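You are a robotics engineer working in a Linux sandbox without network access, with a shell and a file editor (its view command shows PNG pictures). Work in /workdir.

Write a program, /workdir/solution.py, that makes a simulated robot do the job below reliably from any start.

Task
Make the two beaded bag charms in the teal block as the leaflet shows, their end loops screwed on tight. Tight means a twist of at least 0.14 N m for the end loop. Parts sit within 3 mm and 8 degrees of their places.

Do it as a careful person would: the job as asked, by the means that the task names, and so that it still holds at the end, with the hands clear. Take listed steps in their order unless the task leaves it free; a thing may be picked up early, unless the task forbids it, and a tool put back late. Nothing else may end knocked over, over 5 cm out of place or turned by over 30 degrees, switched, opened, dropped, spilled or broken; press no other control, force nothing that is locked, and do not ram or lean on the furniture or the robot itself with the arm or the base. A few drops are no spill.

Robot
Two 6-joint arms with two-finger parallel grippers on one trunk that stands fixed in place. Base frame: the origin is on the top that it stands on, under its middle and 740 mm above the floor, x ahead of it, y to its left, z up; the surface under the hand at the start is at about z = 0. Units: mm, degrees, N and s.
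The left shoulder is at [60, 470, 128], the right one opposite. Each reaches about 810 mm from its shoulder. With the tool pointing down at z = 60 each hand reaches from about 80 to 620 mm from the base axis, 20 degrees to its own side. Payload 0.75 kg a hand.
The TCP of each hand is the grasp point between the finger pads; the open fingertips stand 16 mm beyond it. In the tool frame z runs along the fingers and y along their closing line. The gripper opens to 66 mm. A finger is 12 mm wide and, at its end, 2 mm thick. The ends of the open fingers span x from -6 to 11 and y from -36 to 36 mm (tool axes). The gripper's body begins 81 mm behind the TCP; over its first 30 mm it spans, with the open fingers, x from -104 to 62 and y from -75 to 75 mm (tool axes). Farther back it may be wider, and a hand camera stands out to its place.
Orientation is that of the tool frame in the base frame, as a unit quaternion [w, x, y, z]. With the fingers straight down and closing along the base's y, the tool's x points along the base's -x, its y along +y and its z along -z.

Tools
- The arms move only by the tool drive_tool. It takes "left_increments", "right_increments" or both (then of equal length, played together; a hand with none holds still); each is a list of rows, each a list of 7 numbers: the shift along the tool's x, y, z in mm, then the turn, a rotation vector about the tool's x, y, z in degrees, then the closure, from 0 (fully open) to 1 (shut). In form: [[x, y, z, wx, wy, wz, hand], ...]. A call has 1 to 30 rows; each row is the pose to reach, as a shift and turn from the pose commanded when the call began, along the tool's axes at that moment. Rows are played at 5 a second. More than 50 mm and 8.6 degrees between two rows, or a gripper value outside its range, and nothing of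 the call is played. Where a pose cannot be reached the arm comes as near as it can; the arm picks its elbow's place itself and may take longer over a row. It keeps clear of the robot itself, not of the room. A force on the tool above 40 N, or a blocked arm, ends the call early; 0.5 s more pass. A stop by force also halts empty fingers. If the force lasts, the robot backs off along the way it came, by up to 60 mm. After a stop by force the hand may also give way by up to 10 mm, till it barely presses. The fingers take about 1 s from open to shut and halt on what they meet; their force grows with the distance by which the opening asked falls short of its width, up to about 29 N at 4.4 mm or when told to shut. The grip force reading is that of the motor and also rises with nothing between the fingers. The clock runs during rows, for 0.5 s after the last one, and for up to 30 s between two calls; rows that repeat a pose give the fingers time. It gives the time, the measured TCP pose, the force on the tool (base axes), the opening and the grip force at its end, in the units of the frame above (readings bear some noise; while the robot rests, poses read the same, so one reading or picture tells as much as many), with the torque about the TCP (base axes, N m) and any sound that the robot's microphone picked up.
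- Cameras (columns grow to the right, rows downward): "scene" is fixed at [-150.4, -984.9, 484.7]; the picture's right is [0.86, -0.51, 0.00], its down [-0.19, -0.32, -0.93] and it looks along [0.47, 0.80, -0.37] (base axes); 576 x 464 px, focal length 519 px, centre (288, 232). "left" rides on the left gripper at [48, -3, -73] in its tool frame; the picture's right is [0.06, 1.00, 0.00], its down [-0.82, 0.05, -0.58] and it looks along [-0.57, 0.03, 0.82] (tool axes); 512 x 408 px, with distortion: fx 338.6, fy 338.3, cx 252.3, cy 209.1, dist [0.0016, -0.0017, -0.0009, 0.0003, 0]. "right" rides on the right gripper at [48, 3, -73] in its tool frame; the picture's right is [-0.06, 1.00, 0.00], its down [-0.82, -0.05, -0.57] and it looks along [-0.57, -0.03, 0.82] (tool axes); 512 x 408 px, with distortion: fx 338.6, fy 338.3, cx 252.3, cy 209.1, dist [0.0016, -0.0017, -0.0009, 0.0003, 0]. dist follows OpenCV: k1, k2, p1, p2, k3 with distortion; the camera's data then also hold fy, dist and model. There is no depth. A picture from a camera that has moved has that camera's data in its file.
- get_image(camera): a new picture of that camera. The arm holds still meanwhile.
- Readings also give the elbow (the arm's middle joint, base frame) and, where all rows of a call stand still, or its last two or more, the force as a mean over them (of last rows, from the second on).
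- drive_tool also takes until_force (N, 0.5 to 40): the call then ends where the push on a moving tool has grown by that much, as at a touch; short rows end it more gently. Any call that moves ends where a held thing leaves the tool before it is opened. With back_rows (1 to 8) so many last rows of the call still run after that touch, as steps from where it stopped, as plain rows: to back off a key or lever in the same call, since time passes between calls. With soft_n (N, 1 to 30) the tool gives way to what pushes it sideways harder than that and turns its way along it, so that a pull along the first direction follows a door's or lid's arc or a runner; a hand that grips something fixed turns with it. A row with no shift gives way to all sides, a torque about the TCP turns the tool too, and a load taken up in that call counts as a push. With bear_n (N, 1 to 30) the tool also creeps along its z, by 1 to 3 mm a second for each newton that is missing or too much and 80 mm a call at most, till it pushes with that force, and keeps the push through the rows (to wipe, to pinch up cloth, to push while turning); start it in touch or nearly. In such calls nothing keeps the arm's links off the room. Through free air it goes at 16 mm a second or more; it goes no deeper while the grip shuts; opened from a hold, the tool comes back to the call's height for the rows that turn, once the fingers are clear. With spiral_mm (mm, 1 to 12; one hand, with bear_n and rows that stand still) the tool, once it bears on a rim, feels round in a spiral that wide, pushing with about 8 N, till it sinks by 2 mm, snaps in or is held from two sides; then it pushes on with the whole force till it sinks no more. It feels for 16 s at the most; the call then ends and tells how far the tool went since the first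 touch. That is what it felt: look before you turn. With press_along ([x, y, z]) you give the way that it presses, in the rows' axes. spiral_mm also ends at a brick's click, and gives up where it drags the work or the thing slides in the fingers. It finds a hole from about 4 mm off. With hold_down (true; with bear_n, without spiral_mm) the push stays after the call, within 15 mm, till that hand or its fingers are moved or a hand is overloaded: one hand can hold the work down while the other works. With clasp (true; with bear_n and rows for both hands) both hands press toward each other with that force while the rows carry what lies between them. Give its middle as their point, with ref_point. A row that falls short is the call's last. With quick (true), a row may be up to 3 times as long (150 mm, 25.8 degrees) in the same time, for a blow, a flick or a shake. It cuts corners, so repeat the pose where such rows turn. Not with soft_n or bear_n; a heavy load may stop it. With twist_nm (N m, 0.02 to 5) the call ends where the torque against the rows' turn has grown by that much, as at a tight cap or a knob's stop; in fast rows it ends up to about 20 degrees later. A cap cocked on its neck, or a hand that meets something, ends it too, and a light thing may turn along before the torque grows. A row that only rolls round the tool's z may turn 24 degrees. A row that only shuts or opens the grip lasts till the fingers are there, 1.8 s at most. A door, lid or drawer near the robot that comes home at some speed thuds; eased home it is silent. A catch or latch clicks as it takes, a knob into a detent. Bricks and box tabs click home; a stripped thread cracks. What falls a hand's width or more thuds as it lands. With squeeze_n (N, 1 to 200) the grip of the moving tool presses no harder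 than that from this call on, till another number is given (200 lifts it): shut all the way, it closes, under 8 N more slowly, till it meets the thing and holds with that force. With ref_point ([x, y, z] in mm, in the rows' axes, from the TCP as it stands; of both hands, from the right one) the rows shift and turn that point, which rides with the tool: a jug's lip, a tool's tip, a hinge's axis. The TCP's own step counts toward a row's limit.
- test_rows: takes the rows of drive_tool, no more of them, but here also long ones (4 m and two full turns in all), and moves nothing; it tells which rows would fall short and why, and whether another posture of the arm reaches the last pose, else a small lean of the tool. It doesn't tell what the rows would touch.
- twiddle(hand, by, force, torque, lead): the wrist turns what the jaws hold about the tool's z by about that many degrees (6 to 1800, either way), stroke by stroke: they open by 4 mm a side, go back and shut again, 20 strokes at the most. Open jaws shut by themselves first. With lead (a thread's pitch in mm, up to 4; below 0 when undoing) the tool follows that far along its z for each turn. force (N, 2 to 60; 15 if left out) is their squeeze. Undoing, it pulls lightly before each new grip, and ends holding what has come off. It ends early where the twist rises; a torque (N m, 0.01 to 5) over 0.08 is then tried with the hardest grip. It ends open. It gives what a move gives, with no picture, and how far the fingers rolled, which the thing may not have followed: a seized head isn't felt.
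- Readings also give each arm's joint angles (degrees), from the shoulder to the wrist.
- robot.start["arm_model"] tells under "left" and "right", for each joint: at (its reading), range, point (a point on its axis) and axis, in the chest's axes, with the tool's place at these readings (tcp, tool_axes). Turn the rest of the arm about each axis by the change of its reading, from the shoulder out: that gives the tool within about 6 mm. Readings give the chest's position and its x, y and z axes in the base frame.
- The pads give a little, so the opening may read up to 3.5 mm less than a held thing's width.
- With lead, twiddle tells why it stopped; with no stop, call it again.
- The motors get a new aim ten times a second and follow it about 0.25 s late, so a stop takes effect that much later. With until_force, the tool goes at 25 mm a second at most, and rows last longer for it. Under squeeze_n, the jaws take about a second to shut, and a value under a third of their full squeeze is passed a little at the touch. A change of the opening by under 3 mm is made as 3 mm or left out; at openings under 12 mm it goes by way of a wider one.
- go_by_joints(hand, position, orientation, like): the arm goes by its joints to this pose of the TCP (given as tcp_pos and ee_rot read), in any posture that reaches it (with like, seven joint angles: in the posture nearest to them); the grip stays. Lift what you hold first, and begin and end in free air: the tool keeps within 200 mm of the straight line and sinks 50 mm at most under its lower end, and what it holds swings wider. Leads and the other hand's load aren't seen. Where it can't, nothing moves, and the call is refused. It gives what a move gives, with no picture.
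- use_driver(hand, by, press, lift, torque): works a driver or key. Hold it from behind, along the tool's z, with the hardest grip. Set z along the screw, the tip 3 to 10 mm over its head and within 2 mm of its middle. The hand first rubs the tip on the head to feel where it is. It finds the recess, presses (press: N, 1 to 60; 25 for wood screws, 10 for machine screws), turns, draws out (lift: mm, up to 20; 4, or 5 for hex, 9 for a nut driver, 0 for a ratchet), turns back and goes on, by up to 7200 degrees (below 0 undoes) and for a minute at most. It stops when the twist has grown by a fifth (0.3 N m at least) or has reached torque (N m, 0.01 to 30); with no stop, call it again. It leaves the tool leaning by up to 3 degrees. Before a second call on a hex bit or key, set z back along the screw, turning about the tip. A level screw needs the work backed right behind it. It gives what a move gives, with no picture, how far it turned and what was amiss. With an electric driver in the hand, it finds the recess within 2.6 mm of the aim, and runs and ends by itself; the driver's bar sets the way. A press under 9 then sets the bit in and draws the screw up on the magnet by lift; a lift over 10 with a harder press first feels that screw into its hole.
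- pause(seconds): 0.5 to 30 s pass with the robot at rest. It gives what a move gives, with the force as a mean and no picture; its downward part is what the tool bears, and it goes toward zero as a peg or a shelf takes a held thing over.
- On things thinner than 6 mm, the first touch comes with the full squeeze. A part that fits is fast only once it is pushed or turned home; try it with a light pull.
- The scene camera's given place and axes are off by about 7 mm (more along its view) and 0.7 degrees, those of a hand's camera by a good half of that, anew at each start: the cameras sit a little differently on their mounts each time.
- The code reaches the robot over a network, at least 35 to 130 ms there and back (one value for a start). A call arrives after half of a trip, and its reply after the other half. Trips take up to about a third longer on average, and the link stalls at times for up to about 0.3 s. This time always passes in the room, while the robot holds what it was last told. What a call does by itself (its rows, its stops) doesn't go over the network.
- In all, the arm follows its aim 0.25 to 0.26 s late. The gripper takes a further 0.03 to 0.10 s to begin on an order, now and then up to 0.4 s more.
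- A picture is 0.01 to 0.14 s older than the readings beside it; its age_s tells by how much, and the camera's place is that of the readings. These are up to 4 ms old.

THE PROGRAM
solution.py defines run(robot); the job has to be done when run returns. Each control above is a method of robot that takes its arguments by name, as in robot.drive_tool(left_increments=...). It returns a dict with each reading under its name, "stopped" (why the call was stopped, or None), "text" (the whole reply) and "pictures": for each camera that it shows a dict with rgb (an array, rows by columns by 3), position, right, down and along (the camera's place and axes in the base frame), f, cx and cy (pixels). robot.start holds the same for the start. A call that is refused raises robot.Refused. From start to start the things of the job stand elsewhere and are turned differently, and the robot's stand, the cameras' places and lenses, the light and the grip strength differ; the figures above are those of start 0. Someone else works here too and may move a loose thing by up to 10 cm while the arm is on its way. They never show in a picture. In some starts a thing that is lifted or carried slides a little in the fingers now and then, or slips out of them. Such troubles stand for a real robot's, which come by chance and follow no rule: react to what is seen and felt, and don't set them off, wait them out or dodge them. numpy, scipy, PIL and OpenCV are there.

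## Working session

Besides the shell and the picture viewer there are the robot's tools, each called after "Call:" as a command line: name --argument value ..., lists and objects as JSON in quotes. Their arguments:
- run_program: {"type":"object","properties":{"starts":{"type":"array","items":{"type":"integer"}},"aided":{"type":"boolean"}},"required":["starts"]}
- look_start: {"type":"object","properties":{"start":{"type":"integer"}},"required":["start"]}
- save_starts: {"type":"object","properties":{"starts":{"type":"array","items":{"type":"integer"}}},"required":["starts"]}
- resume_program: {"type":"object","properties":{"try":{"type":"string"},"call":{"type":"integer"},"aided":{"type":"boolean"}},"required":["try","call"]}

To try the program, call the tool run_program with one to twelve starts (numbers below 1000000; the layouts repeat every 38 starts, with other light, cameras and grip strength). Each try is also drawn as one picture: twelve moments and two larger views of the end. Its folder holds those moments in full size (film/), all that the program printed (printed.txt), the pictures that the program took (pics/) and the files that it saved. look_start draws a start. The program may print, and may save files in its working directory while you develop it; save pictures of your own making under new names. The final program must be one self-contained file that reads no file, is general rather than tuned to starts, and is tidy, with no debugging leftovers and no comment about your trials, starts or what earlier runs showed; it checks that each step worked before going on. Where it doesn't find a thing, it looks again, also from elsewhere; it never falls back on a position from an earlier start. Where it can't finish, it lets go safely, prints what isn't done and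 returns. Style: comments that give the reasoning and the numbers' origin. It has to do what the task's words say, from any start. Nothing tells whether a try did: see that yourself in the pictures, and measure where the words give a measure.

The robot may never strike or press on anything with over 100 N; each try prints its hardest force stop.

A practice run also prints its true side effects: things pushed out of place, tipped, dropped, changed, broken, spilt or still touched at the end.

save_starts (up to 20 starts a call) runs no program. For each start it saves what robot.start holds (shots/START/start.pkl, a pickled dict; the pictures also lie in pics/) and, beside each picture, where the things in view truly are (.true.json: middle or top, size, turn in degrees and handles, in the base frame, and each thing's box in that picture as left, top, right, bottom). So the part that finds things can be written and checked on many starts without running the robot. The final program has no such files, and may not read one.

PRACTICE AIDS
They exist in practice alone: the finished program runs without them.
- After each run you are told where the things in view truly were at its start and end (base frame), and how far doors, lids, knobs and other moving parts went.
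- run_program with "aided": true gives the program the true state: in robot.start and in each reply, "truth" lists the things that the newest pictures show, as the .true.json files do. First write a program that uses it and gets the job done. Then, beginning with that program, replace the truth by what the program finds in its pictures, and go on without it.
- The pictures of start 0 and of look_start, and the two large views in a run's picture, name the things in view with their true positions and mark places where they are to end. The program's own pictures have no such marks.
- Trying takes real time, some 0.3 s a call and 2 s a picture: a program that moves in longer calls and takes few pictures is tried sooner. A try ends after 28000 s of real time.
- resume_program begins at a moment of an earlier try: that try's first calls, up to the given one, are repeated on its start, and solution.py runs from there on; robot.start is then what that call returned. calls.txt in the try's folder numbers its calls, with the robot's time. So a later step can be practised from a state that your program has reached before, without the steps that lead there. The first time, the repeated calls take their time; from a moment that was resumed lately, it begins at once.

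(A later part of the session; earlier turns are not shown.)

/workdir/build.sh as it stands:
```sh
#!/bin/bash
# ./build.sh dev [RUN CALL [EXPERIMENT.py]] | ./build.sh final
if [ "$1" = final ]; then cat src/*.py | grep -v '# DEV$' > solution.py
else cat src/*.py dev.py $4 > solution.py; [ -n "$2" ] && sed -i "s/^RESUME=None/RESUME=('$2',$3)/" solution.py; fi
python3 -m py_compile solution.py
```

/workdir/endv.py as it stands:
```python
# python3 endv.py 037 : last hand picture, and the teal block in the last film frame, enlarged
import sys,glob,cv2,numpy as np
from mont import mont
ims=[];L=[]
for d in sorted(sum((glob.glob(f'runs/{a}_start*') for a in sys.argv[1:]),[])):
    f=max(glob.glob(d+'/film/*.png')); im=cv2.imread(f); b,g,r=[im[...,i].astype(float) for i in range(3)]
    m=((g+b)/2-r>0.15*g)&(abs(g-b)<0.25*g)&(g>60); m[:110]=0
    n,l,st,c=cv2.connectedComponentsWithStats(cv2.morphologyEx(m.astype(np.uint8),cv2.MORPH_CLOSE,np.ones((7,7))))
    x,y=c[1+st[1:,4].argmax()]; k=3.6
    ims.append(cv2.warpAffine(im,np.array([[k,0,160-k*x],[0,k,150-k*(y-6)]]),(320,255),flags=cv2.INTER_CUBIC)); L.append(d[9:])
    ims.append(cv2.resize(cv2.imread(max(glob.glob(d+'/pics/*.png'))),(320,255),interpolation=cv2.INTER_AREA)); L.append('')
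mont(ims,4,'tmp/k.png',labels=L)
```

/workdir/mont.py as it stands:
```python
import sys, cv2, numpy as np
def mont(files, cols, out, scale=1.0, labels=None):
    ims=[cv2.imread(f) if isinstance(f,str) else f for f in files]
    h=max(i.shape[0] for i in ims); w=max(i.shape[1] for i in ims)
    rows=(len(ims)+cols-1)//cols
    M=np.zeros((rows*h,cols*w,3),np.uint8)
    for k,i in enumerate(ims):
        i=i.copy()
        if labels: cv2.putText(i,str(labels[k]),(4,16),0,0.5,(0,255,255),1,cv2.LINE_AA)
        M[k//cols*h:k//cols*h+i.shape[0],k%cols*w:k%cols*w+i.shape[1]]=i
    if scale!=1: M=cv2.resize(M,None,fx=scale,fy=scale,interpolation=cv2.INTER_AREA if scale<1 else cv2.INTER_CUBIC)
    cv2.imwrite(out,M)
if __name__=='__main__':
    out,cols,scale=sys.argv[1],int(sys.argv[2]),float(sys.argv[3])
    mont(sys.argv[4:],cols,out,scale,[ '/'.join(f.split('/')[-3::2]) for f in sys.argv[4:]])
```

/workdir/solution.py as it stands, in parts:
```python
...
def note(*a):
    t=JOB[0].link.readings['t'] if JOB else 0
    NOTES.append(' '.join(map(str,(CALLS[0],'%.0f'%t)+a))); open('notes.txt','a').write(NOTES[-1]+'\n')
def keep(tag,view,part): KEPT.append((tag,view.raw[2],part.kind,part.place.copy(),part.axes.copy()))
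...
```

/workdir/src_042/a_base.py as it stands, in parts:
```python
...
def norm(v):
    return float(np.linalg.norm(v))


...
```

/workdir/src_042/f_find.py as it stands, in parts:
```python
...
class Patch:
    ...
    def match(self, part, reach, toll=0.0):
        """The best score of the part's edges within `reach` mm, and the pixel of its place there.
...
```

```bash
cd /workdir && cat > z26.py <<'E'
import glob,re,numpy as np
F=sorted(glob.glob('runs/029*/notes.txt')+glob.glob('runs/03[0-4]*/notes.txt')+glob.glob('runs/039*/notes.txt')+glob.glob('runs/04[0-2]*/notes.txt'))
vec=lambda s:np.array(s.split(),float)
A=[];T=[];P=[];Dn=[];Fd=[]
for f in F:
    r=f.split('/')[1]; lean=0; first=True
    for l in open(f):
        if '== PUT' in l: first=False
        m=re.match(r'(\d+) \d+ fetch (\w+) \w+ \[.*?\] (\S+) (\S+)',l)
        if m: lean=float(m[4])
        m=re.match(r'(\d+) \d+ again (\w+) \[(.*?)\] \[(.*?)\] (\S+) (\S+) (\S+)',l)
        if m: A.append((r,m[1],m[2],lean,int(m[5]),float(m[6]),float(m[7]),np.linalg.norm(vec(m[4])).round()))
        m=re.match(r'(\d+) \d+ taken (\w+) \[(.*?)\] \[(.*?)\]',l)
        if m: T.append((r,m[1],m[2],lean,vec(m[3]),vec(m[4])))
        m=re.match(r'(\d+) \d+ placed (\w+) \[(.*?)\] (\S+) \[(.*?)\]',l)
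        if m: P.append((r,m[1],m[2],float(m[4]),float(m[5] or 0),np.linalg.norm(vec(m[3])).round(1)))
        m=re.match(r'(\d+) \d+ found (\w+) \[(.*?)\] (\S+) (\S+) (\S+)',l)
        if m and first: Fd.append((r,m[2],float(m[5]),int(m[6])))
print('hover, accepted but weak'); 
for a in A:
    if 10<=a[5]<32 and a[6]>=0.45 or (a[5]>=32 and 0.3<a[6]<0.56): print(*a,end=' | ')
print('\ntaken'); 
for t in T:
    if abs(t[4][0]-3.5)>2.8 or np.linalg.norm(t[5])>4: print(*t,end=' | ')
print('\nplaced'); 
for p in P:
    if 0<p[3]-max(15,p[4])<12 or (p[3]>max(15,p[4]) and p[5]>2.6): print(*p,end=' | ')
print('\nfound'); 
for p in Fd:
    if p[2]<22: print(*p,end=' | ')
print(len(A),len(T),len(P),len(Fd))
E
python3 z26.py | sed 's/_start/s/g; s/\.0 / /g'
```

```text
hover, accepted but weak
029s17 393 loop 50 90 23 0.52 8 | 030s19 403 loop 0 0 30 0.6 4 | 030s21 557 loop 0 0 24 0.72 0 | 032s34 501 loop 50 90 29 0.48 18 | 032s34 505 loop 50 90 13 0.49 6 | 032s34 519 loop 50 90 26 0.68 2 | 033s103 357 gold 0 0 18 0.45 4 | 033s103 363 gold 0 0 31 0.46 9 | 033s103 371 gold 0 0 47 0.51 1 | 033s103 379 gold 0 0 23 0.57 1 | 033s103 387 gold 0 0 23 0.57 3 | 033s103 395 gold 0 0 42 0.49 5 | 033s103 403 gold 0 0 51 0.54 2 | 033s103 411 gold 0 0 60 0.49 3 | 033s103 419 gold 0 0 55 0.49 3 | 034s103 357 gold 0 0 17 0.57 4 | 034s103 611 loop 50 90 17 0.62 4 | 039s229 354 loop 0 0 22 0.51 2 | 039s229 539 loop 50 90 28 0.58 3 | 040s229 1006 loop -30 0 33 0.54 4 | 040s229 1132 loop 50 90 25 0.62 3 | 040s4 305 green 0 0 39 0.55 3 | 040s6 383 red 0 0 49 0.54 2 | 041s1 1013 loop 50 90 27 0.54 4 | 041s4 313 white -40 90 30 0.87 3 | 042s12 739 loop 50 90 28 0.73 3 | 042s12 812 loop -15 0 26 0.75 1 | 042s14 611 loop 25 90 16 0.74 1 | 042s14 627 loop 50 90 24 0.54 3 | 042s19 1060 loop -15 0 17 0.57 2 |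 
taken
029s17 398 loop 50 [7.9 0.5 8.2] [ 3.3  0.5 -3.8] | 031s27 277 black 30 [ 6.9 -0.1 14.6] [-0.1 -0.1  0.4] | 032s34 524 loop 50 [ 6.9  0.1 10.6] [ 2.5  0.1 -2.9] | 034s103 616 loop 50 [ 4.1  0.6 10.5] [ 2.2  0.6 -4.9] | 039s229 544 loop 50 [ 2.6 -0.4 16.4] [-0.4 -0.4  4.9] | 040s229 1137 loop 50 [-0.9 -0.1 24.5] [-6.  -0.1 11.5] | 040s6 641 red 0 [0.5 0.3 7.1] [-1.3  0.3 -0. ] | 041s1 898 loop 45 [ 1.7  0.2 17.1] [-2.3  0.2  3.6] | 041s1 1018 loop 50 [ 1.   0.3 20.1] [-2.4  0.3  8. ] | 041s12 800 yellow 50 [ 0.9  0.2 17.6] [-2.1  0.2  4.4] | 041s4 418 blue 50 [6.  0.2 8.3] [ 2.3  0.2 -4.6] | 042s12 744 loop 50 [ 5.7 -0.1  7.5] [ 2.1 -0.1 -3.8] | 042s19 658 pink 0 [-0.7 -0.2  8.7] [-1.1 -0.2 -0.2] | 
placed
029s16 143 green 26 0 0 | 030s24 122 green 26 0 0 | 032s20 126 green 24 0 1.1 | 032s20 445 loop 36 26 0 | 032s30 697 loop 24 -10 0.8 | 032s33 122 green 26 0 0.8 | 040s6 94 bar 23 0 5.4 | 041s1 430 white 46 4 2.8 | 041s12 274 green 26 0 1.1 | 042s12 123 green 25 0 1.1 | 
found
031s27 gold 19 4 | 032s31 loop 20 3 | 979 907 694 587
```

```bash
cd /workdir && cp -r src src_045 && ./build.sh final && cp solution.py final_045.py && grep -c "note(\|keep(\|DEV" solution.py; awk 'length>122' solution.py | wc -l; python3 endv.py 043
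```

```text
0
0
```

View /workdir/tmp/k.png

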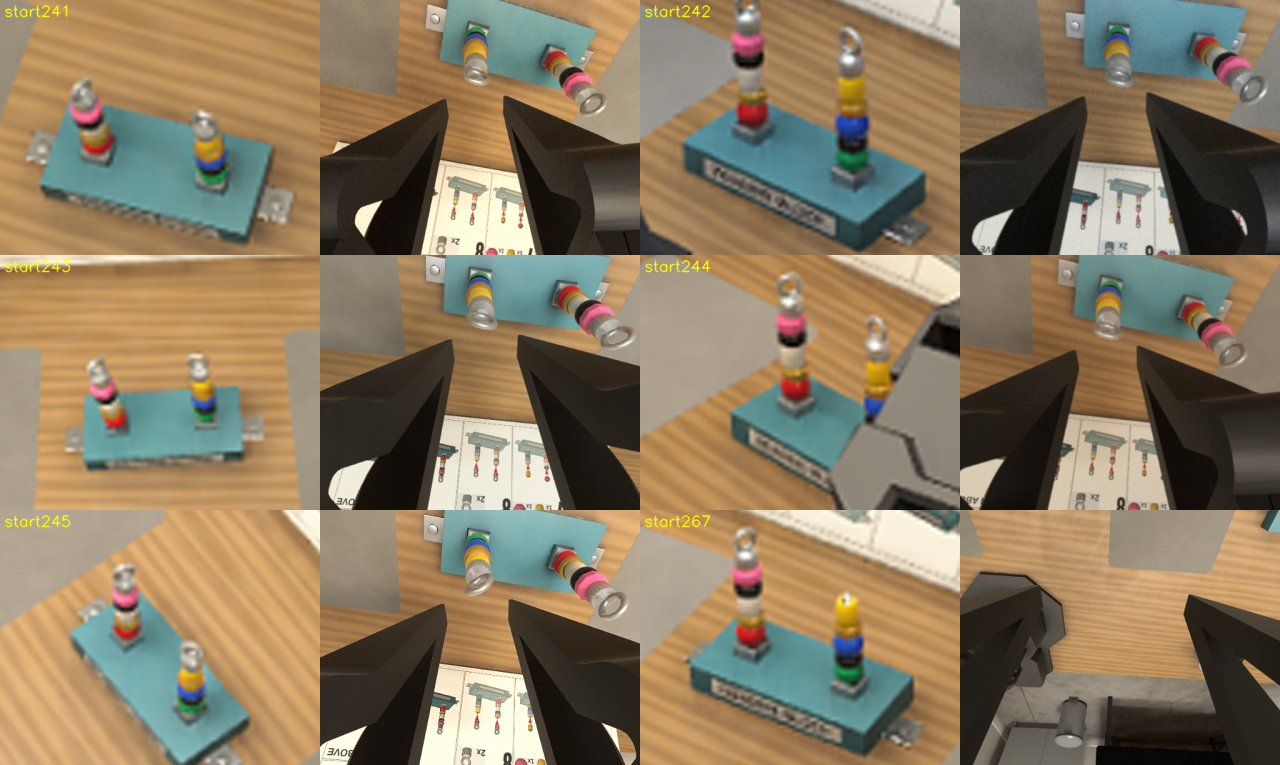

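Call:
run_program --starts '[305,262,255,258,238,246]'

```text
start 305: the program ran to its end; ended at 935 s after 635 calls; force stops 0; side effects: none; picture: runs/045_start305/film.png
truly, at the start (base frame, mm): charm bar middle [387.0, 151.0, 49.0], turned -129.0 degrees; round bead middle [56.0, 160.0, 9.0], turned 23.0 degrees; flat bead middle [292.0, -299.0, 5.0], turned 165.0 degrees; long bead middle [206.0, -79.0, 10.0], turned -110.0 degrees; flat bead middle [197.0, -366.0, 5.0], turned -55.0 degrees; faceted bead middle [181.0, 86.0, 8.0], turned -96.0 degrees; charm bar middle [341.0, -176.0, 49.0], turned -50.0 degrees; faceted bead middle [474.0, -291.0, 8.0], turned -103.0 degrees; flat bead middle [434.0, 320.0, 5.0], turned -95.0 degrees; round bead middle [379.0, 90.0, 9.0], turned 132.0 degrees; flat bead middle [433.0, -236.0, 5.0], turned -40.0 degrees; long bead middle [435.0, -23.0, 10.0], turned -101.0 degrees; end loop middle [244.0, 104.0, 8.0], turned 60.0 degrees; end loop middle [379.0, -293.0, 8.0], turned 149.0 degrees; leaflet middle [568.0, 36.0, 133.0], turned -92.0 degrees; bead pattern card middle [578.0, -460.0, 133.0], turned -109.0 degrees
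truly, at the end (base frame, mm): charm bar middle [310.0, 2.0, 63.0], turned 179.0 degrees; faceted bead middle [310.0, 2.0, 97.0], turned -146.0 degrees; charm bar middle [310.0, -82.0, 63.0], turned -1.0 degrees; faceted bead middle [311.0, -82.0, 41.0], turned -68.0 degrees; round bead middle [310.0, -82.0, 67.0], turned -177.0 degrees; flat bead middle [310.0, 2.0, 56.0], turned -48.0 degrees; long bead middle [310.0, -82.0, 95.0], turned -105.0 degrees; end loop middle [309.0, 2.0, 121.0], turned 152.0 degrees; end loop middle [311.0, -83.0, 121.0], turned -45.0 degrees; oval stone middle [255.0, 560.0, 8.0], turned -65.0 degrees; round stone middle [320.0, 555.0, 8.0], turned -90.0 degrees; bead pattern card middle [578.0, -460.0, 133.0], turned -109.0 degrees; handbag mirror middle [177.0, -765.0, 37.0], turned -90.0 degrees
Both charms stand in the block, with their end loops tight.

start 262: the program ran to its end; ended at 954 s after 641 calls; force stops 0; side effects: none; picture: runs/045_start262/film.png
truly, at the start (base frame, mm): charm bar middle [243.0, 182.0, 49.0], turned -115.0 degrees; round bead middle [249.0, 268.0, 9.0], turned -106.0 degrees; flat bead middle [274.0, -225.0, 5.0], turned 155.0 degrees; long bead middle [372.0, 3.0, 10.0], turned 140.0 degrees; flat bead middle [426.0, -19.0, 5.0], turned -113.0 degrees; faceted bead middle [187.0, 349.0, 8.0], turned 87.0 degrees; charm bar middle [262.0, -157.0, 49.0], turned -71.0 degrees; faceted bead middle [221.0, -123.0, 8.0], turned -90.0 degrees; flat bead middle [382.0, -43.0, 5.0], turned -37.0 degrees; round bead middle [190.0, 164.0, 9.0], turned 154.0 degrees; flat bead middle [327.0, -87.0, 5.0], turned -74.0 degrees; long bead middle [164.0, -29.0, 10.0],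 turned -7.0 degrees; end loop middle [363.0, 201.0, 8.0], turned 108.0 degrees; end loop middle [221.0, -242.0, 8.0], turned 180.0 degrees; leaflet middle [563.0, 40.0, 133.0], turned -90.0 degrees; bead pattern card middle [501.0, -333.0, 133.0], turned -95.0 degrees
truly, at the end (base frame, mm): charm bar middle [260.0, 52.0, 63.0], turned 177.0 degrees; round bead middle [260.0, 53.0, 43.0], turned -136.0 degrees; flat bead middle [261.0, -32.0, 80.0], turned 154.0 degrees; long bead middle [260.0, 53.0, 71.0], turned 129.0 degrees; flat bead middle [260.0, 52.0, 85.0], turned -82.0 degrees; faceted bead middle [260.0, 52.0, 97.0], turned 112.0 degrees; charm bar middle [260.0, -32.0, 63.0], turned -92.0 degrees; faceted bead middle [261.0, -32.0, 41.0], turned -116.0 degrees; flat bead middle [260.0, -32.0, 53.0], turned -40.0 degrees; round bead middle [260.0, -32.0, 67.0], turned 133.0 degrees; flat bead middle [260.0, 53.0, 56.0], turned 111.0 degrees; long bead middle [260.0, -32.0, 95.0], turned -42.0 degrees; end loop middle [261.0, 52.0, 121.0], turned -8.0 degrees; end loop middle [260.0, -33.0, 121.0], turned -95.0 degrees; round stone middle [270.0, 605.0, 8.0], turned -90.0 degrees; bead pattern card middle [501.0, -333.0, 133.0], turned -95.0 degrees
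Both charms stand in the block, with their end loops tight.

start 255: the program ran to its end; ended at 962 s after 648 calls; force stops 0; side effects: none; picture: runs/045_start255/film.png
truly, at the start (base frame, mm): charm bar middle [499.0, 64.0, 49.0], turned -139.0 degrees; round bead middle [327.0, 63.0, 9.0], turned 134.0 degrees; flat bead middle [471.0, -48.0, 5.0], turned -80.0 degrees; long bead middle [258.0, -62.0, 10.0], turned 88.0 degrees; flat bead middle [406.0, -304.0, 5.0], turned -74.0 degrees; faceted bead middle [414.0, 27.0, 8.0], turned -115.0 degrees; charm bar middle [358.0, -217.0, 49.0], turned -83.0 degrees; faceted bead middle [102.0, -236.0, 8.0], turned 60.0 degrees; flat bead middle [505.0, 17.0, 5.0], turned -164.0 degrees; round bead middle [322.0, 252.0, 9.0], turned -57.0 degrees; flat bead middle [533.0, -344.0, 5.0], turned 28.0 degrees; long bead middle [160.0, -255.0, 10.0], turned -68.0 degrees; end loop middle [164.0, 170.0, 8.0], turned 67.0 degrees; end loop middle [431.0, -171.0, 8.0], turned 126.0 degrees; leaflet middle [659.0, -83.0, 133.0], turned -88.0 degrees; round stone middle [370.0, 505.0, 8.0], turned -90.0 degrees
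truly, at the end (base frame, mm): flat bead middle [360.0, -48.0, 56.0], turned -91.0 degrees; faceted bead middle [360.0, -48.0, 97.0], turned -52.0 degrees; charm bar middle [360.0, -132.0, 63.0], turned -92.0 degrees; faceted bead middle [360.0, -131.0, 41.0], turned 30.0 degrees; end loop middle [359.0, -48.0, 121.0], turned 178.0 degrees; end loop middle [360.0, -133.0, 121.0], turned -100.0 degrees; oval stone middle [305.0, 510.0, 8.0], turned -65.0 degrees; round stone middle [370.0, 505.0, 8.0], turned -90.0 degrees; bead pattern card middle [573.0, -527.0, 133.0], turned -98.0 degrees
Both charms stand in the block, with their end loops tight.

start 258: the program ran to its end; ended at 1052 s after 678 calls; force stops 0; side effects: none; picture: runs/045_start258/film.png
truly, at the start (base frame, mm): charm bar middle [192.0, 35.0, 49.0], turned -79.0 degrees; round bead middle [296.0, 130.0, 9.0], turned 133.0 degrees; flat bead middle [108.0, -265.0, 5.0], turned 62.0 degrees; long bead middle [332.0, 228.0, 10.0], turned -113.0 degrees; flat bead middle [127.0, -84.0, 5.0], turned 88.0 degrees; faceted bead middle [422.0, 120.0, 8.0], turned -152.0 degrees; charm bar middle [294.0, -262.0, 49.0], turned -106.0 degrees; faceted bead middle [325.0, -175.0, 8.0], turned -102.0 degrees; flat bead middle [377.0, 163.0, 5.0], turned -69.0 degrees; round bead middle [163.0, 238.0, 9.0], turned -162.0 degrees; flat bead middle [386.0, -187.0, 5.0], turned 166.0 degrees; long bead middle [331.0, -373.0, 10.0], turned 55.0 degrees; end loop middle [80.0, 173.0, 8.0], turned -162.0 degrees; end loop middle [154.0, -184.0, 8.0], turned 103.0 degrees; leaflet middle [561.0, -79.0, 133.0], turned -89.0 degrees; round stone middle [270.0, 505.0, 8.0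], turned -90.0 degrees
truly, at the end (base frame, mm): charm bar middle [260.0, -48.0, 63.0], turned 178.0 degrees; round bead middle [260.0, -48.0, 43.0], turned -130.0 degrees; long bead middle [260.0, -48.0, 71.0], turned -95.0 degrees; faceted bead middle [260.0, -48.0, 97.0], turned 25.0 degrees; flat bead middle [260.0, -48.0, 85.0], turned -35.0 degrees; flat bead middle [260.0, -48.0, 56.0], turned 111.0 degrees; long bead middle [260.0, -132.0, 95.0], turned 82.0 degrees; end loop middle [259.0, -47.0, 121.0], turned 153.0 degrees; end loop middle [259.0, -132.0, 121.0], turned -177.0 degrees; round stone middle [270.0, 505.0, 8.0], turned -90.0 degrees; oval stone middle [205.0, 510.0, 8.0], turned -65.0 degrees; bead pattern card middle [537.0, -415.0, 133.0], turned -96.0 degrees
Both charms stand in the block, with their end loops tight.

start 238: the program ran to its end; ended at 927 s after 583 calls; force stops 0; side effects: none; picture: runs/045_start238/film.png
truly, at the start (base frame, mm): charm bar middle [160.0, 127.0, 49.0], turned -105.0 degrees; round bead middle [4.0, 118.0, 9.0], turned -59.0 degrees; flat bead middle [137.0, -114.0, 5.0], turned -42.0 degrees; long bead middle [74.0, -40.0, 10.0], turned 127.0 degrees; flat bead middle [174.0, -236.0, 5.0], turned 127.0 degrees; faceted bead middle [270.0, -171.0, 8.0], turned -24.0 degrees; charm bar middle [242.0, -219.0, 49.0], turned -80.0 degrees; faceted bead middle [84.0, -191.0, 8.0], turned 21.0 degrees; flat bead middle [119.0, -34.0, 5.0], turned -56.0 degrees; round bead middle [251.0, 167.0, 9.0], turned 14.0 degrees; flat bead middle [88.0, -260.0, 5.0], turned -9.0 degrees; long bead middle [166.0, -177.0, 10.0], turned 54.0 degrees; end loop middle [313.0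, 88.0, 8.0], turned 108.0 degrees; end loop middle [36.0, -211.0, 8.0], turned -54.0 degrees; leaflet middle [513.0, 68.0, 133.0], turned -91.0 degrees; bead pattern card middle [453.0, -358.0, 133.0], turned -128.0 degrees
truly, at the end (base frame, mm): flat bead middle [210.0, -83.0, 53.0], turned 128.0 degrees; charm bar middle [210.0, -82.0, 63.0], turned -92.0 degrees; faceted bead middle [210.0, -83.0, 41.0], turned 57.0 degrees; round bead middle [210.0, -83.0, 67.0], turned 102.0 degrees; flat bead middle [210.0, -83.0, 80.0], turned -30.0 degrees; long bead middle [210.0, -83.0, 95.0], turned 40.0 degrees; end loop middle [209.0, 2.0, 121.0], turned 157.0 degrees; end loop middle [211.0, -83.0, 121.0], turned -50.0 degrees; bead pattern card middle [453.0, -358.0, 133.0], turned -128.0 degrees; round stone middle [220.0, 555.0, 8.0], turned -90.0 degrees; oval stone middle [155.0, 560.0, 8.0], turned -65.0 degrees; sign post middle [253.0, -783.0, 103.0], turned 90.0 degrees
Both charms stand in the block, with their end loops tight.

start 246: the program ran to its end; ended at 952 s after 598 calls; force stops 0; side effects: none; picture: runs/045_start246/film.png
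truly, at the start (base frame, mm): charm bar middle [224.0, 146.0, 49.0], turned -74.0 degrees; round bead middle [111.0, -6.0, 9.0], turned 145.0 degrees; flat bead middle [152.0, -224.0, 5.0], turned -28.0 degrees; long bead middle [317.0, 240.0, 10.0], turned 55.0 degrees; flat bead middle [317.0, -173.0, 5.0], turned -117.0 degrees; faceted bead middle [245.0, 204.0, 8.0], turned 134.0 degrees; charm bar middle [327.0, -29.0, 49.0], turned -55.0 degrees; faceted bead middle [172.0, -342.0, 8.0], turned 60.0 degrees; flat bead middle [332.0, 375.0, 5.0], turned -102.0 degrees; round bead middle [89.0, 150.0, 9.0], turned -34.0 degrees; flat bead middle [335.0, 18.0, 5.0], turned 62.0 degrees; long bead middle [216.0, -133.0, 10.0], turned 26.0 degrees; end loop middle [209.0, 265.0, 8.0], turned -156.0 degrees; end loop middle [261.0, -150.0, 8.0], turned -38.0 degrees; bead pattern card middle [482.0, -398.0, 133.0], turned -101.0 degrees; sign post middle [253.0, -733.0, 103.0], turned 90.0 degrees
truly, at the end (base frame, mm): charm bar middle [210.0, 52.0, 63.0], turned -92.0 degrees; round bead middle [210.0, 53.0, 43.0], turned 136.0 degrees; flat bead middle [211.0, -33.0, 80.0], turned -25.0 degrees; long bead middle [210.0, 52.0, 71.0], turned 10.0 degrees; flat bead middle [211.0, -33.0, 53.0], turned -107.0 degrees; faceted bead middle [210.0, 53.0, 97.0], turned 121.0 degrees; charm bar middle [210.0, -32.0, 63.0], turned -91.0 degrees; faceted bead middle [210.0, -33.0, 41.0], turned 151.0 degrees; flat bead middle [210.0, 53.0, 85.0], turned -161.0 degrees; round bead middle [211.0, -33.0, 67.0], turned 1.0 degrees; flat bead middle [210.0, 53.0, 56.0], turned 91.0 degrees; long bead middle [211.0, -33.0, 95.0], turned 18.0 degrees; end loop middle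 [211.0, 52.0, 121.0], turned -20.0 degrees; end loop middle [210.0, -33.0, 121.0], turned -90.0 degrees; bead pattern card middle [482.0, -398.0, 133.0], turned -101.0 degrees; sign post middle [253.0, -733.0, 103.0], turned 90.0 degrees
Both charms stand in the block, with their end loops tight.
```

```bash
cd /workdir && cmp solution.py final_045.py && echo same && python3 endv.py 045; ls
```

```text
same
__pycache__
a1.py
a10.py
a11.py
a12.py
a13.py
a2.py
a3.py
a4.py
a5.py
a6.py
a7.py
a8.py
a9.py
ana.py
b1.py
b10.py
b2.py
b3.py
b4.py
b5.py
b6.py
b7.py
b8.py
b9.py
build.sh
common.py
dev.py
e1.py
e10.py
e11.py
e2.py
e3.py
e4.py
e5.py
e6.py
e7.py
e8.py
e9.py
endv.py
final_037.py
final_043.py
final_045.py
k.py
k2.py
lib0.py
mont.py
off.py
pics
runs
shots
solution.py
src
src_025
src_032
src_036
src_042
src_045
st.py
start0
t1.py
t2.py
t3.py
t4.py
t5.py
t6.py
t7.py
tmp
x1.py
x2.py
x3.py
x4.py
x5.py
x6.py
x7.py
y1.py
y2.py
y3.py
y4.py
y5.py
y6.py
y7.py
y8.py
y9.py
z1.py
z10.py
z11.py
z12.py
z13.py
z14.py
z15.py
z16.py
z17.py
z18.py
z19.py
z2.py
z20.py
z21.py
z22.py
z23.py
z24.py
z25.py
z26.py
z3.py
z4.py
z5.py
z6.py
z7.py
z8.py
z9.py
```

View /workdir/tmp/k.png

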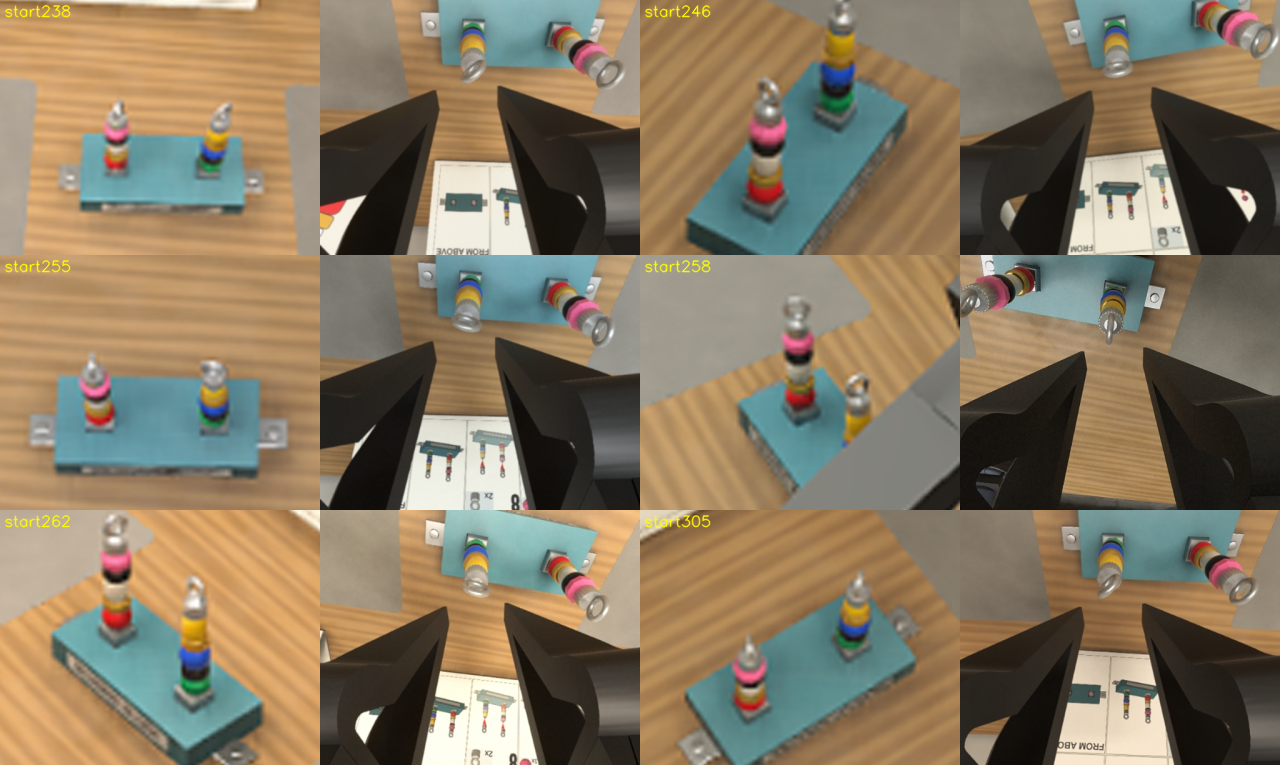

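Call:
run_program --starts '[247,248,249,250,251,252]'

```text
start 247: the program ran to its end; ended at 955 s after 602 calls; force stops 0; side effects: none; picture: runs/046_start247/film.png
truly, at the start (base frame, mm): charm bar middle [338.0, 94.0, 49.0], turned -75.0 degrees; round bead middle [195.0, 269.0, 9.0], turned 4.0 degrees; flat bead middle [61.0, -182.0, 5.0], turned -75.0 degrees; long bead middle [110.0, 33.0, 10.0], turned 158.0 degrees; flat bead middle [120.0, -315.0, 5.0], turned -12.0 degrees; faceted bead middle [315.0, 221.0, 8.0], turned -167.0 degrees; charm bar middle [234.0, -169.0, 49.0], turned -56.0 degrees; faceted bead middle [302.0, -86.0, 8.0], turned 140.0 degrees; flat bead middle [111.0, 78.0, 5.0], turned -74.0 degrees; round bead middle [232.0, 121.0, 9.0], turned -15.0 degrees; flat bead middle [254.0, -270.0, 5.0], turned 157.0 degrees; long bead middle [1.0, -85.0, 10.0], turned -114.0 degrees; end loop middle [40.0, 180.0, 8.0], turned -121.0 degrees; end loop middle [183.0, -272.0, 8.0], turned -20.0 degrees; leaflet middle [490.0, -2.0, 133.0], turned -84.0 degrees; bead pattern card middle [499.0, -416.0, 133.0], turned -88.0 degrees
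truly, at the end (base frame, mm): charm bar middle [210.0, 2.0, 63.0], turned -92.0 degrees; round bead middle [211.0, 2.0, 43.0], turned -17.0 degrees; flat bead middle [210.0, 2.0, 56.0], turned -165.0 degrees; long bead middle [211.0, 2.0, 71.0], turned 92.0 degrees; flat bead middle [211.0, -82.0, 53.0], turned -71.0 degrees; faceted bead middle [211.0, 2.0, 97.0], turned 167.0 degrees; charm bar middle [210.0, -82.0, 63.0], turned -92.0 degrees; faceted bead middle [210.0, -82.0, 41.0], turned 148.0 degrees; flat bead middle [211.0, 2.0, 85.0], turned -175.0 degrees; round bead middle [210.0, -82.0, 67.0], turned 81.0 degrees; flat bead middle [210.0, -82.0, 80.0], turned 177.0 degrees; long bead middle [210.0, -82.0, 95.0], turned 152.0 degrees; end loop middle [211.0, 2.0, 121.0], turned -7.0 degrees; end loop middle [209.0, -81.0, 121.0], turned 133.0 degrees; round stone middle [220.0, 555.0, 8.0], turned -90.0 degrees; bead pattern card middle [499.0, -416.0, 133.0], turned -88.0 degrees
Both charms stand in the block, with their end loops tight.

start 248: the program ran to its end; ended at 948 s after 613 calls; force stops 0; side effects: none; picture: runs/046_start248/film.png
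truly, at the start (base frame, mm): charm bar middle [196.0, 126.0, 49.0], turned -72.0 degrees; round bead middle [206.0, 185.0, 9.0], turned 37.0 degrees; flat bead middle [189.0, -98.0, 5.0], turned -111.0 degrees; long bead middle [22.0, 145.0, 10.0], turned 52.0 degrees; faceted bead middle [204.0, 33.0, 8.0], turned -14.0 degrees; charm bar middle [44.0, -138.0, 49.0], turned -72.0 degrees; faceted bead middle [112.0, -91.0, 8.0], turned 116.0 degrees; round bead middle [24.0, 204.0, 9.0], turned -140.0 degrees; flat bead middle [97.0, -138.0, 5.0], turned 6.0 degrees; long bead middle [253.0, 62.0, 10.0], turned -84.0 degrees; end loop middle [187.0, 268.0, 8.0], turned 51.0 degrees; end loop middle [87.0, -209.0, 8.0], turned -15.0 degrees; leaflet middle [404.0, 150.0, 133.0], turned -89.0 degrees; bead pattern card middle [348.0, -325.0, 133.0], turned -92.0 degrees
truly, at the end (base frame, mm): charm bar middle [110.0, 102.0, 63.0], turned -93.0 degrees; round bead middle [111.0, 102.0, 43.0], turned 9.0 degrees; flat bead middle [109.0, 102.0, 56.0], turned -118.0 degrees; long bead middle [110.0, 102.0, 71.0], turned 63.0 degrees; faceted bead middle [110.0, 101.0, 97.0], turned -40.0 degrees; charm bar middle [110.0, 18.0, 63.0], turned -2.0 degrees; faceted bead middle [110.0, 18.0, 41.0], turned 69.0 degrees; flat bead middle [110.0, 102.0, 85.0], turned 51.0 degrees; round bead middle [110.0, 18.0, 67.0], turned -107.0 degrees; long bead middle [110.0, 18.0, 95.0], turned 130.0 degrees; end loop middle [111.0, 102.0, 121.0], turned -12.0 degrees; end loop middle [111.0, 18.0, 121.0], turned -36.0 degrees; bead pattern card middle [348.0, -325.0, 133.0], turned -92.0 degrees; sign post middle [153.0, -683.0, 103.0], turned 90.0 degrees; sign post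 middle [105.0, -715.0, 103.0], turned 90.0 degrees; leaflet middle [404.0, 150.0, 133.0], turned -89.0 degrees
Both charms stand in the block, with their end loops tight.

start 249: the program ran to its end; ended at 1062 s after 655 calls; force stops 0; side effects: none; picture: runs/046_start249/film.png
truly, at the start (base frame, mm): charm bar middle [189.0, 89.0, 49.0], turned -93.0 degrees; round bead middle [106.0, 131.0, 9.0], turned 162.0 degrees; flat bead middle [396.0, -40.0, 5.0], turned -107.0 degrees; long bead middle [427.0, 68.0, 10.0], turned 98.0 degrees; flat bead middle [275.0, -237.0, 5.0], turned -18.0 degrees; faceted bead middle [355.0, 153.0, 8.0], turned -68.0 degrees; charm bar middle [394.0, -208.0, 49.0], turned -67.0 degrees; faceted bead middle [375.0, 59.0, 8.0], turned -39.0 degrees; flat bead middle [238.0, 235.0, 5.0], turned -107.0 degrees; round bead middle [119.0, 207.0, 9.0], turned -83.0 degrees; flat bead middle [336.0, -36.0, 5.0], turned -139.0 degrees; long bead middle [230.0, -180.0, 10.0], turned 162.0 degrees; end loop middle [310.0, 103.0, 8.0], turned -25.0 degrees; end loop middle [378.0, -103.0, 8.0], turned -95.0 degrees; leaflet middle [552.0, -4.0, 133.0], turned -91.0 degrees; bead pattern card middle [454.0, -376.0, 133.0], turned -99.0 degrees
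truly, at the end (base frame, mm): charm bar middle [260.0, 2.0, 63.0], turned -92.0 degrees; round bead middle [260.0, 3.0, 43.0], turned 170.0 degrees; flat bead middle [260.0, -82.0, 80.0], turned -94.0 degrees; long bead middle [259.0, 2.0, 71.0], turned 83.0 degrees; flat bead middle [260.0, -82.0, 53.0], turned -4.0 degrees; faceted bead middle [260.0, 2.0, 97.0], turned -97.0 degrees; charm bar middle [260.0, -82.0, 63.0], turned -92.0 degrees; faceted bead middle [260.0, -82.0, 41.0], turned -30.0 degrees; flat bead middle [259.0, 2.0, 85.0], turned -126.0 degrees; round bead middle [260.0, -83.0, 67.0], turned 170.0 degrees; flat bead middle [260.0, 3.0, 56.0], turned -145.0 degrees; long bead middle [260.0, -82.0, 95.0], turned 157.0 degrees; end loop middle [261.0, 2.0, 121.0], turned -25.0 degrees; end loop middle [259.0, -81.0, 121.0], turned 137.0 degrees; bead pattern card middle [454.0, -376.0, 133.0], turned -99.0 degrees; sign post middle [303.0, -783.0, 103.0], turned 90.0 degrees
Both charms stand in the block, with their end loops tight.

start 250: the program ran to its end; ended at 944 s after 613 calls; force stops 0; side effects: none; picture: runs/046_start250/film.png
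truly, at the start (base frame, mm): charm bar middle [260.0, 173.0, 49.0], turned -130.0 degrees; long bead middle [26.0, -250.0, 10.0], turned 117.0 degrees; bead pattern card middle [448.0, -410.0, 133.0], turned -74.0 degrees; sign post middle [253.0, -783.0, 103.0], turned 90.0 degrees; sign post middle [205.0, -815.0, 103.0], turned 90.0 degrees; display plan card middle [479.0, -880.0, 133.0], turned -90.0 degrees; leaflet middle [514.0, 810.0, 133.0], turned -90.0 degrees
truly, at the end (base frame, mm): charm bar middle [210.0, 2.0, 63.0], turned 179.0 degrees; round bead middle [209.0, 1.0, 43.0], turned 86.0 degrees; flat bead middle [210.0, -82.0, 80.0], turned 147.0 degrees; long bead middle [210.0, 1.0, 71.0], turned 167.0 degrees; flat bead middle [210.0, -82.0, 53.0], turned 175.0 degrees; faceted bead middle [210.0, 1.0, 97.0], turned 44.0 degrees; charm bar middle [210.0, -82.0, 63.0], turned -2.0 degrees; faceted bead middle [210.0, -82.0, 41.0], turned -26.0 degrees; flat bead middle [210.0, 1.0, 85.0], turned -59.0 degrees; round bead middle [210.0, -82.0, 67.0], turned 85.0 degrees; flat bead middle [210.0, 1.0, 56.0], turned 34.0 degrees; long bead middle [210.0, -82.0, 95.0], turned 72.0 degrees; end loop middle [211.0, 2.0, 121.0], turned 4.0 degrees; end loop middle [210.0, -83.0, 121.0], turned -93.0 degrees; bead pattern card middle [448.0, -410.0, 133.0], turned -74.0 degrees; sign post middle [253.0, -783.0, 103.0], turned 90.0 degrees
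Both charms stand in the block, with their end loops tight.

start 251: the program ran to its end; ended at 854 s after 564 calls; force stops 0; side effects: none; picture: runs/046_start251/film.png
truly, at the start (base frame, mm): charm bar middle [382.0, -12.0, 49.0], turned -70.0 degrees; round bead middle [221.0, 101.0, 9.0], turned -74.0 degrees; flat bead middle [360.0, -270.0, 5.0], turned 109.0 degrees; long bead middle [175.0, -10.0, 10.0], turned 42.0 degrees; faceted bead middle [311.0, 4.0, 8.0], turned 18.0 degrees; charm bar middle [289.0, -326.0, 49.0], turned -98.0 degrees; faceted bead middle [250.0, -411.0, 8.0], turned 51.0 degrees; flat bead middle [430.0, -68.0, 5.0], turned 180.0 degrees; round bead middle [132.0, 19.0, 9.0], turned -49.0 degrees; flat bead middle [412.0, -219.0, 5.0], turned 35.0 degrees; long bead middle [378.0, -162.0, 10.0], turned 110.0 degrees; end loop middle [293.0, 224.0, 8.0], turned 3.0 degrees; end loop middle [352.0, -364.0, 8.0], turned -106.0 degrees; leaflet middle [600.0, -125.0, 133.0], turned -94.0 degrees; bead pattern card middle [596.0, -525.0, 133.0], turned -78.0 degrees
truly, at the end (base frame, mm): charm bar middle [310.0, -98.0, 63.0], turned -92.0 degrees; round bead middle [310.0, -98.0, 43.0], turned -42.0 degrees; flat bead middle [310.0, -182.0, 80.0], turned 171.0 degrees; flat bead middle [311.0, -182.0, 53.0], turned 43.0 degrees; faceted bead middle [310.0, -98.0, 97.0], turned -49.0 degrees; charm bar middle [310.0, -182.0, 63.0], turned -3.0 degrees; faceted bead middle [310.0, -182.0, 41.0], turned 82.0 degrees; round bead middle [310.0, -182.0, 67.0], turned -79.0 degrees; flat bead middle [310.0, -99.0, 56.0], turned 9.0 degrees; long bead middle [310.0, -182.0, 95.0], turned 137.0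 degrees; end loop middle [309.0, -98.0, 121.0], turned 145.0 degrees; end loop middle [310.0, -183.0, 121.0], turned -95.0 degrees; bead pattern card middle [596.0, -525.0, 133.0], turned -78.0 degrees
Both charms stand in the block, with their end loops tight.

start 252: the program ran to its end; ended at 1004 s after 609 calls; force stops 0; side effects: none; picture: runs/046_start252/film.png
truly, at the start (base frame, mm): charm bar middle [350.0, -4.0, 49.0], turned -105.0 degrees; round bead middle [272.0, 138.0, 9.0], turned -176.0 degrees; long bead middle [352.0, 88.0, 10.0], turned 152.0 degrees; flat bead middle [339.0, -53.0, 5.0], turned 26.0 degrees; faceted bead middle [144.0, 179.0, 8.0], turned 83.0 degrees; charm bar middle [241.0, -154.0, 49.0], turned -108.0 degrees; flat bead middle [296.0, 216.0, 5.0], turned -51.0 degrees; round bead middle [183.0, 96.0, 9.0], turned 38.0 degrees; flat bead middle [137.0, -374.0, 5.0], turned 52.0 degrees; long bead middle [115.0, -230.0, 10.0], turned -85.0 degrees; end loop middle [14.0, 190.0, 8.0], turned 148.0 degrees; end loop middle [225.0, -255.0, 8.0], turned 16.0 degrees; leaflet middle [492.0, -40.0, 133.0], turned -89.0 degrees; bead pattern card middle [435.0, -477.0, 133.0], turned -73.0 degrees
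truly, at the end (base frame, mm): charm bar middle [210.0, 2.0, 63.0], turned -91.0 degrees; round bead middle [211.0, 2.0, 43.0], turned 162.0 degrees; flat bead middle [210.0, 2.0, 56.0], turned 163.0 degrees; long bead middle [210.0, 1.0, 71.0], turned 106.0 degrees; flat bead middle [210.0, -82.0, 53.0], turned 18.0 degrees; faceted bead middle [210.0, 1.0, 97.0], turned -163.0 degrees; charm bar middle [210.0, -82.0, 63.0], turned 179.0 degrees; faceted bead middle [210.0, -82.0, 41.0], turned 147.0 degrees; flat bead middle [210.0, 1.0, 85.0], turned 176.0 degrees; round bead middle [209.0, -82.0, 67.0], turned 14.0 degrees; flat bead middle [210.0, -81.0, 80.0], turned -22.0 degrees; long bead middle [210.0, -81.0, 95.0], turned -102.0 degrees; end loop middle [209.0, 2.0, 121.0], turned 154.0 degrees; end loop middle [209.0, -82.0, 121.0], turned -145.0 degrees; bead pattern card middle [435.0, -477.0, 133.0], turned -73.0 degrees; sign post middle [253.0, -783.0, 103.0], turned 90.0 degrees
Both charms stand in the block, with their end loops tight.
```

```bash
cd /workdir && python3 endv.py 046; for d in runs/046_*; do echo $d; cat $d/printed.txt; done
```

```text
runs/046_start247
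Both charms stand in the block, with their end loops tight.
runs/046_start248
Both charms stand in the block, with their end loops tight.
runs/046_start249
Both charms stand in the block, with their end loops tight.
runs/046_start250
Both charms stand in the block, with their end loops tight.
runs/046_start251
Both charms stand in the block, with their end loops tight.
runs/046_start252
Both charms stand in the block, with their end loops tight.
```

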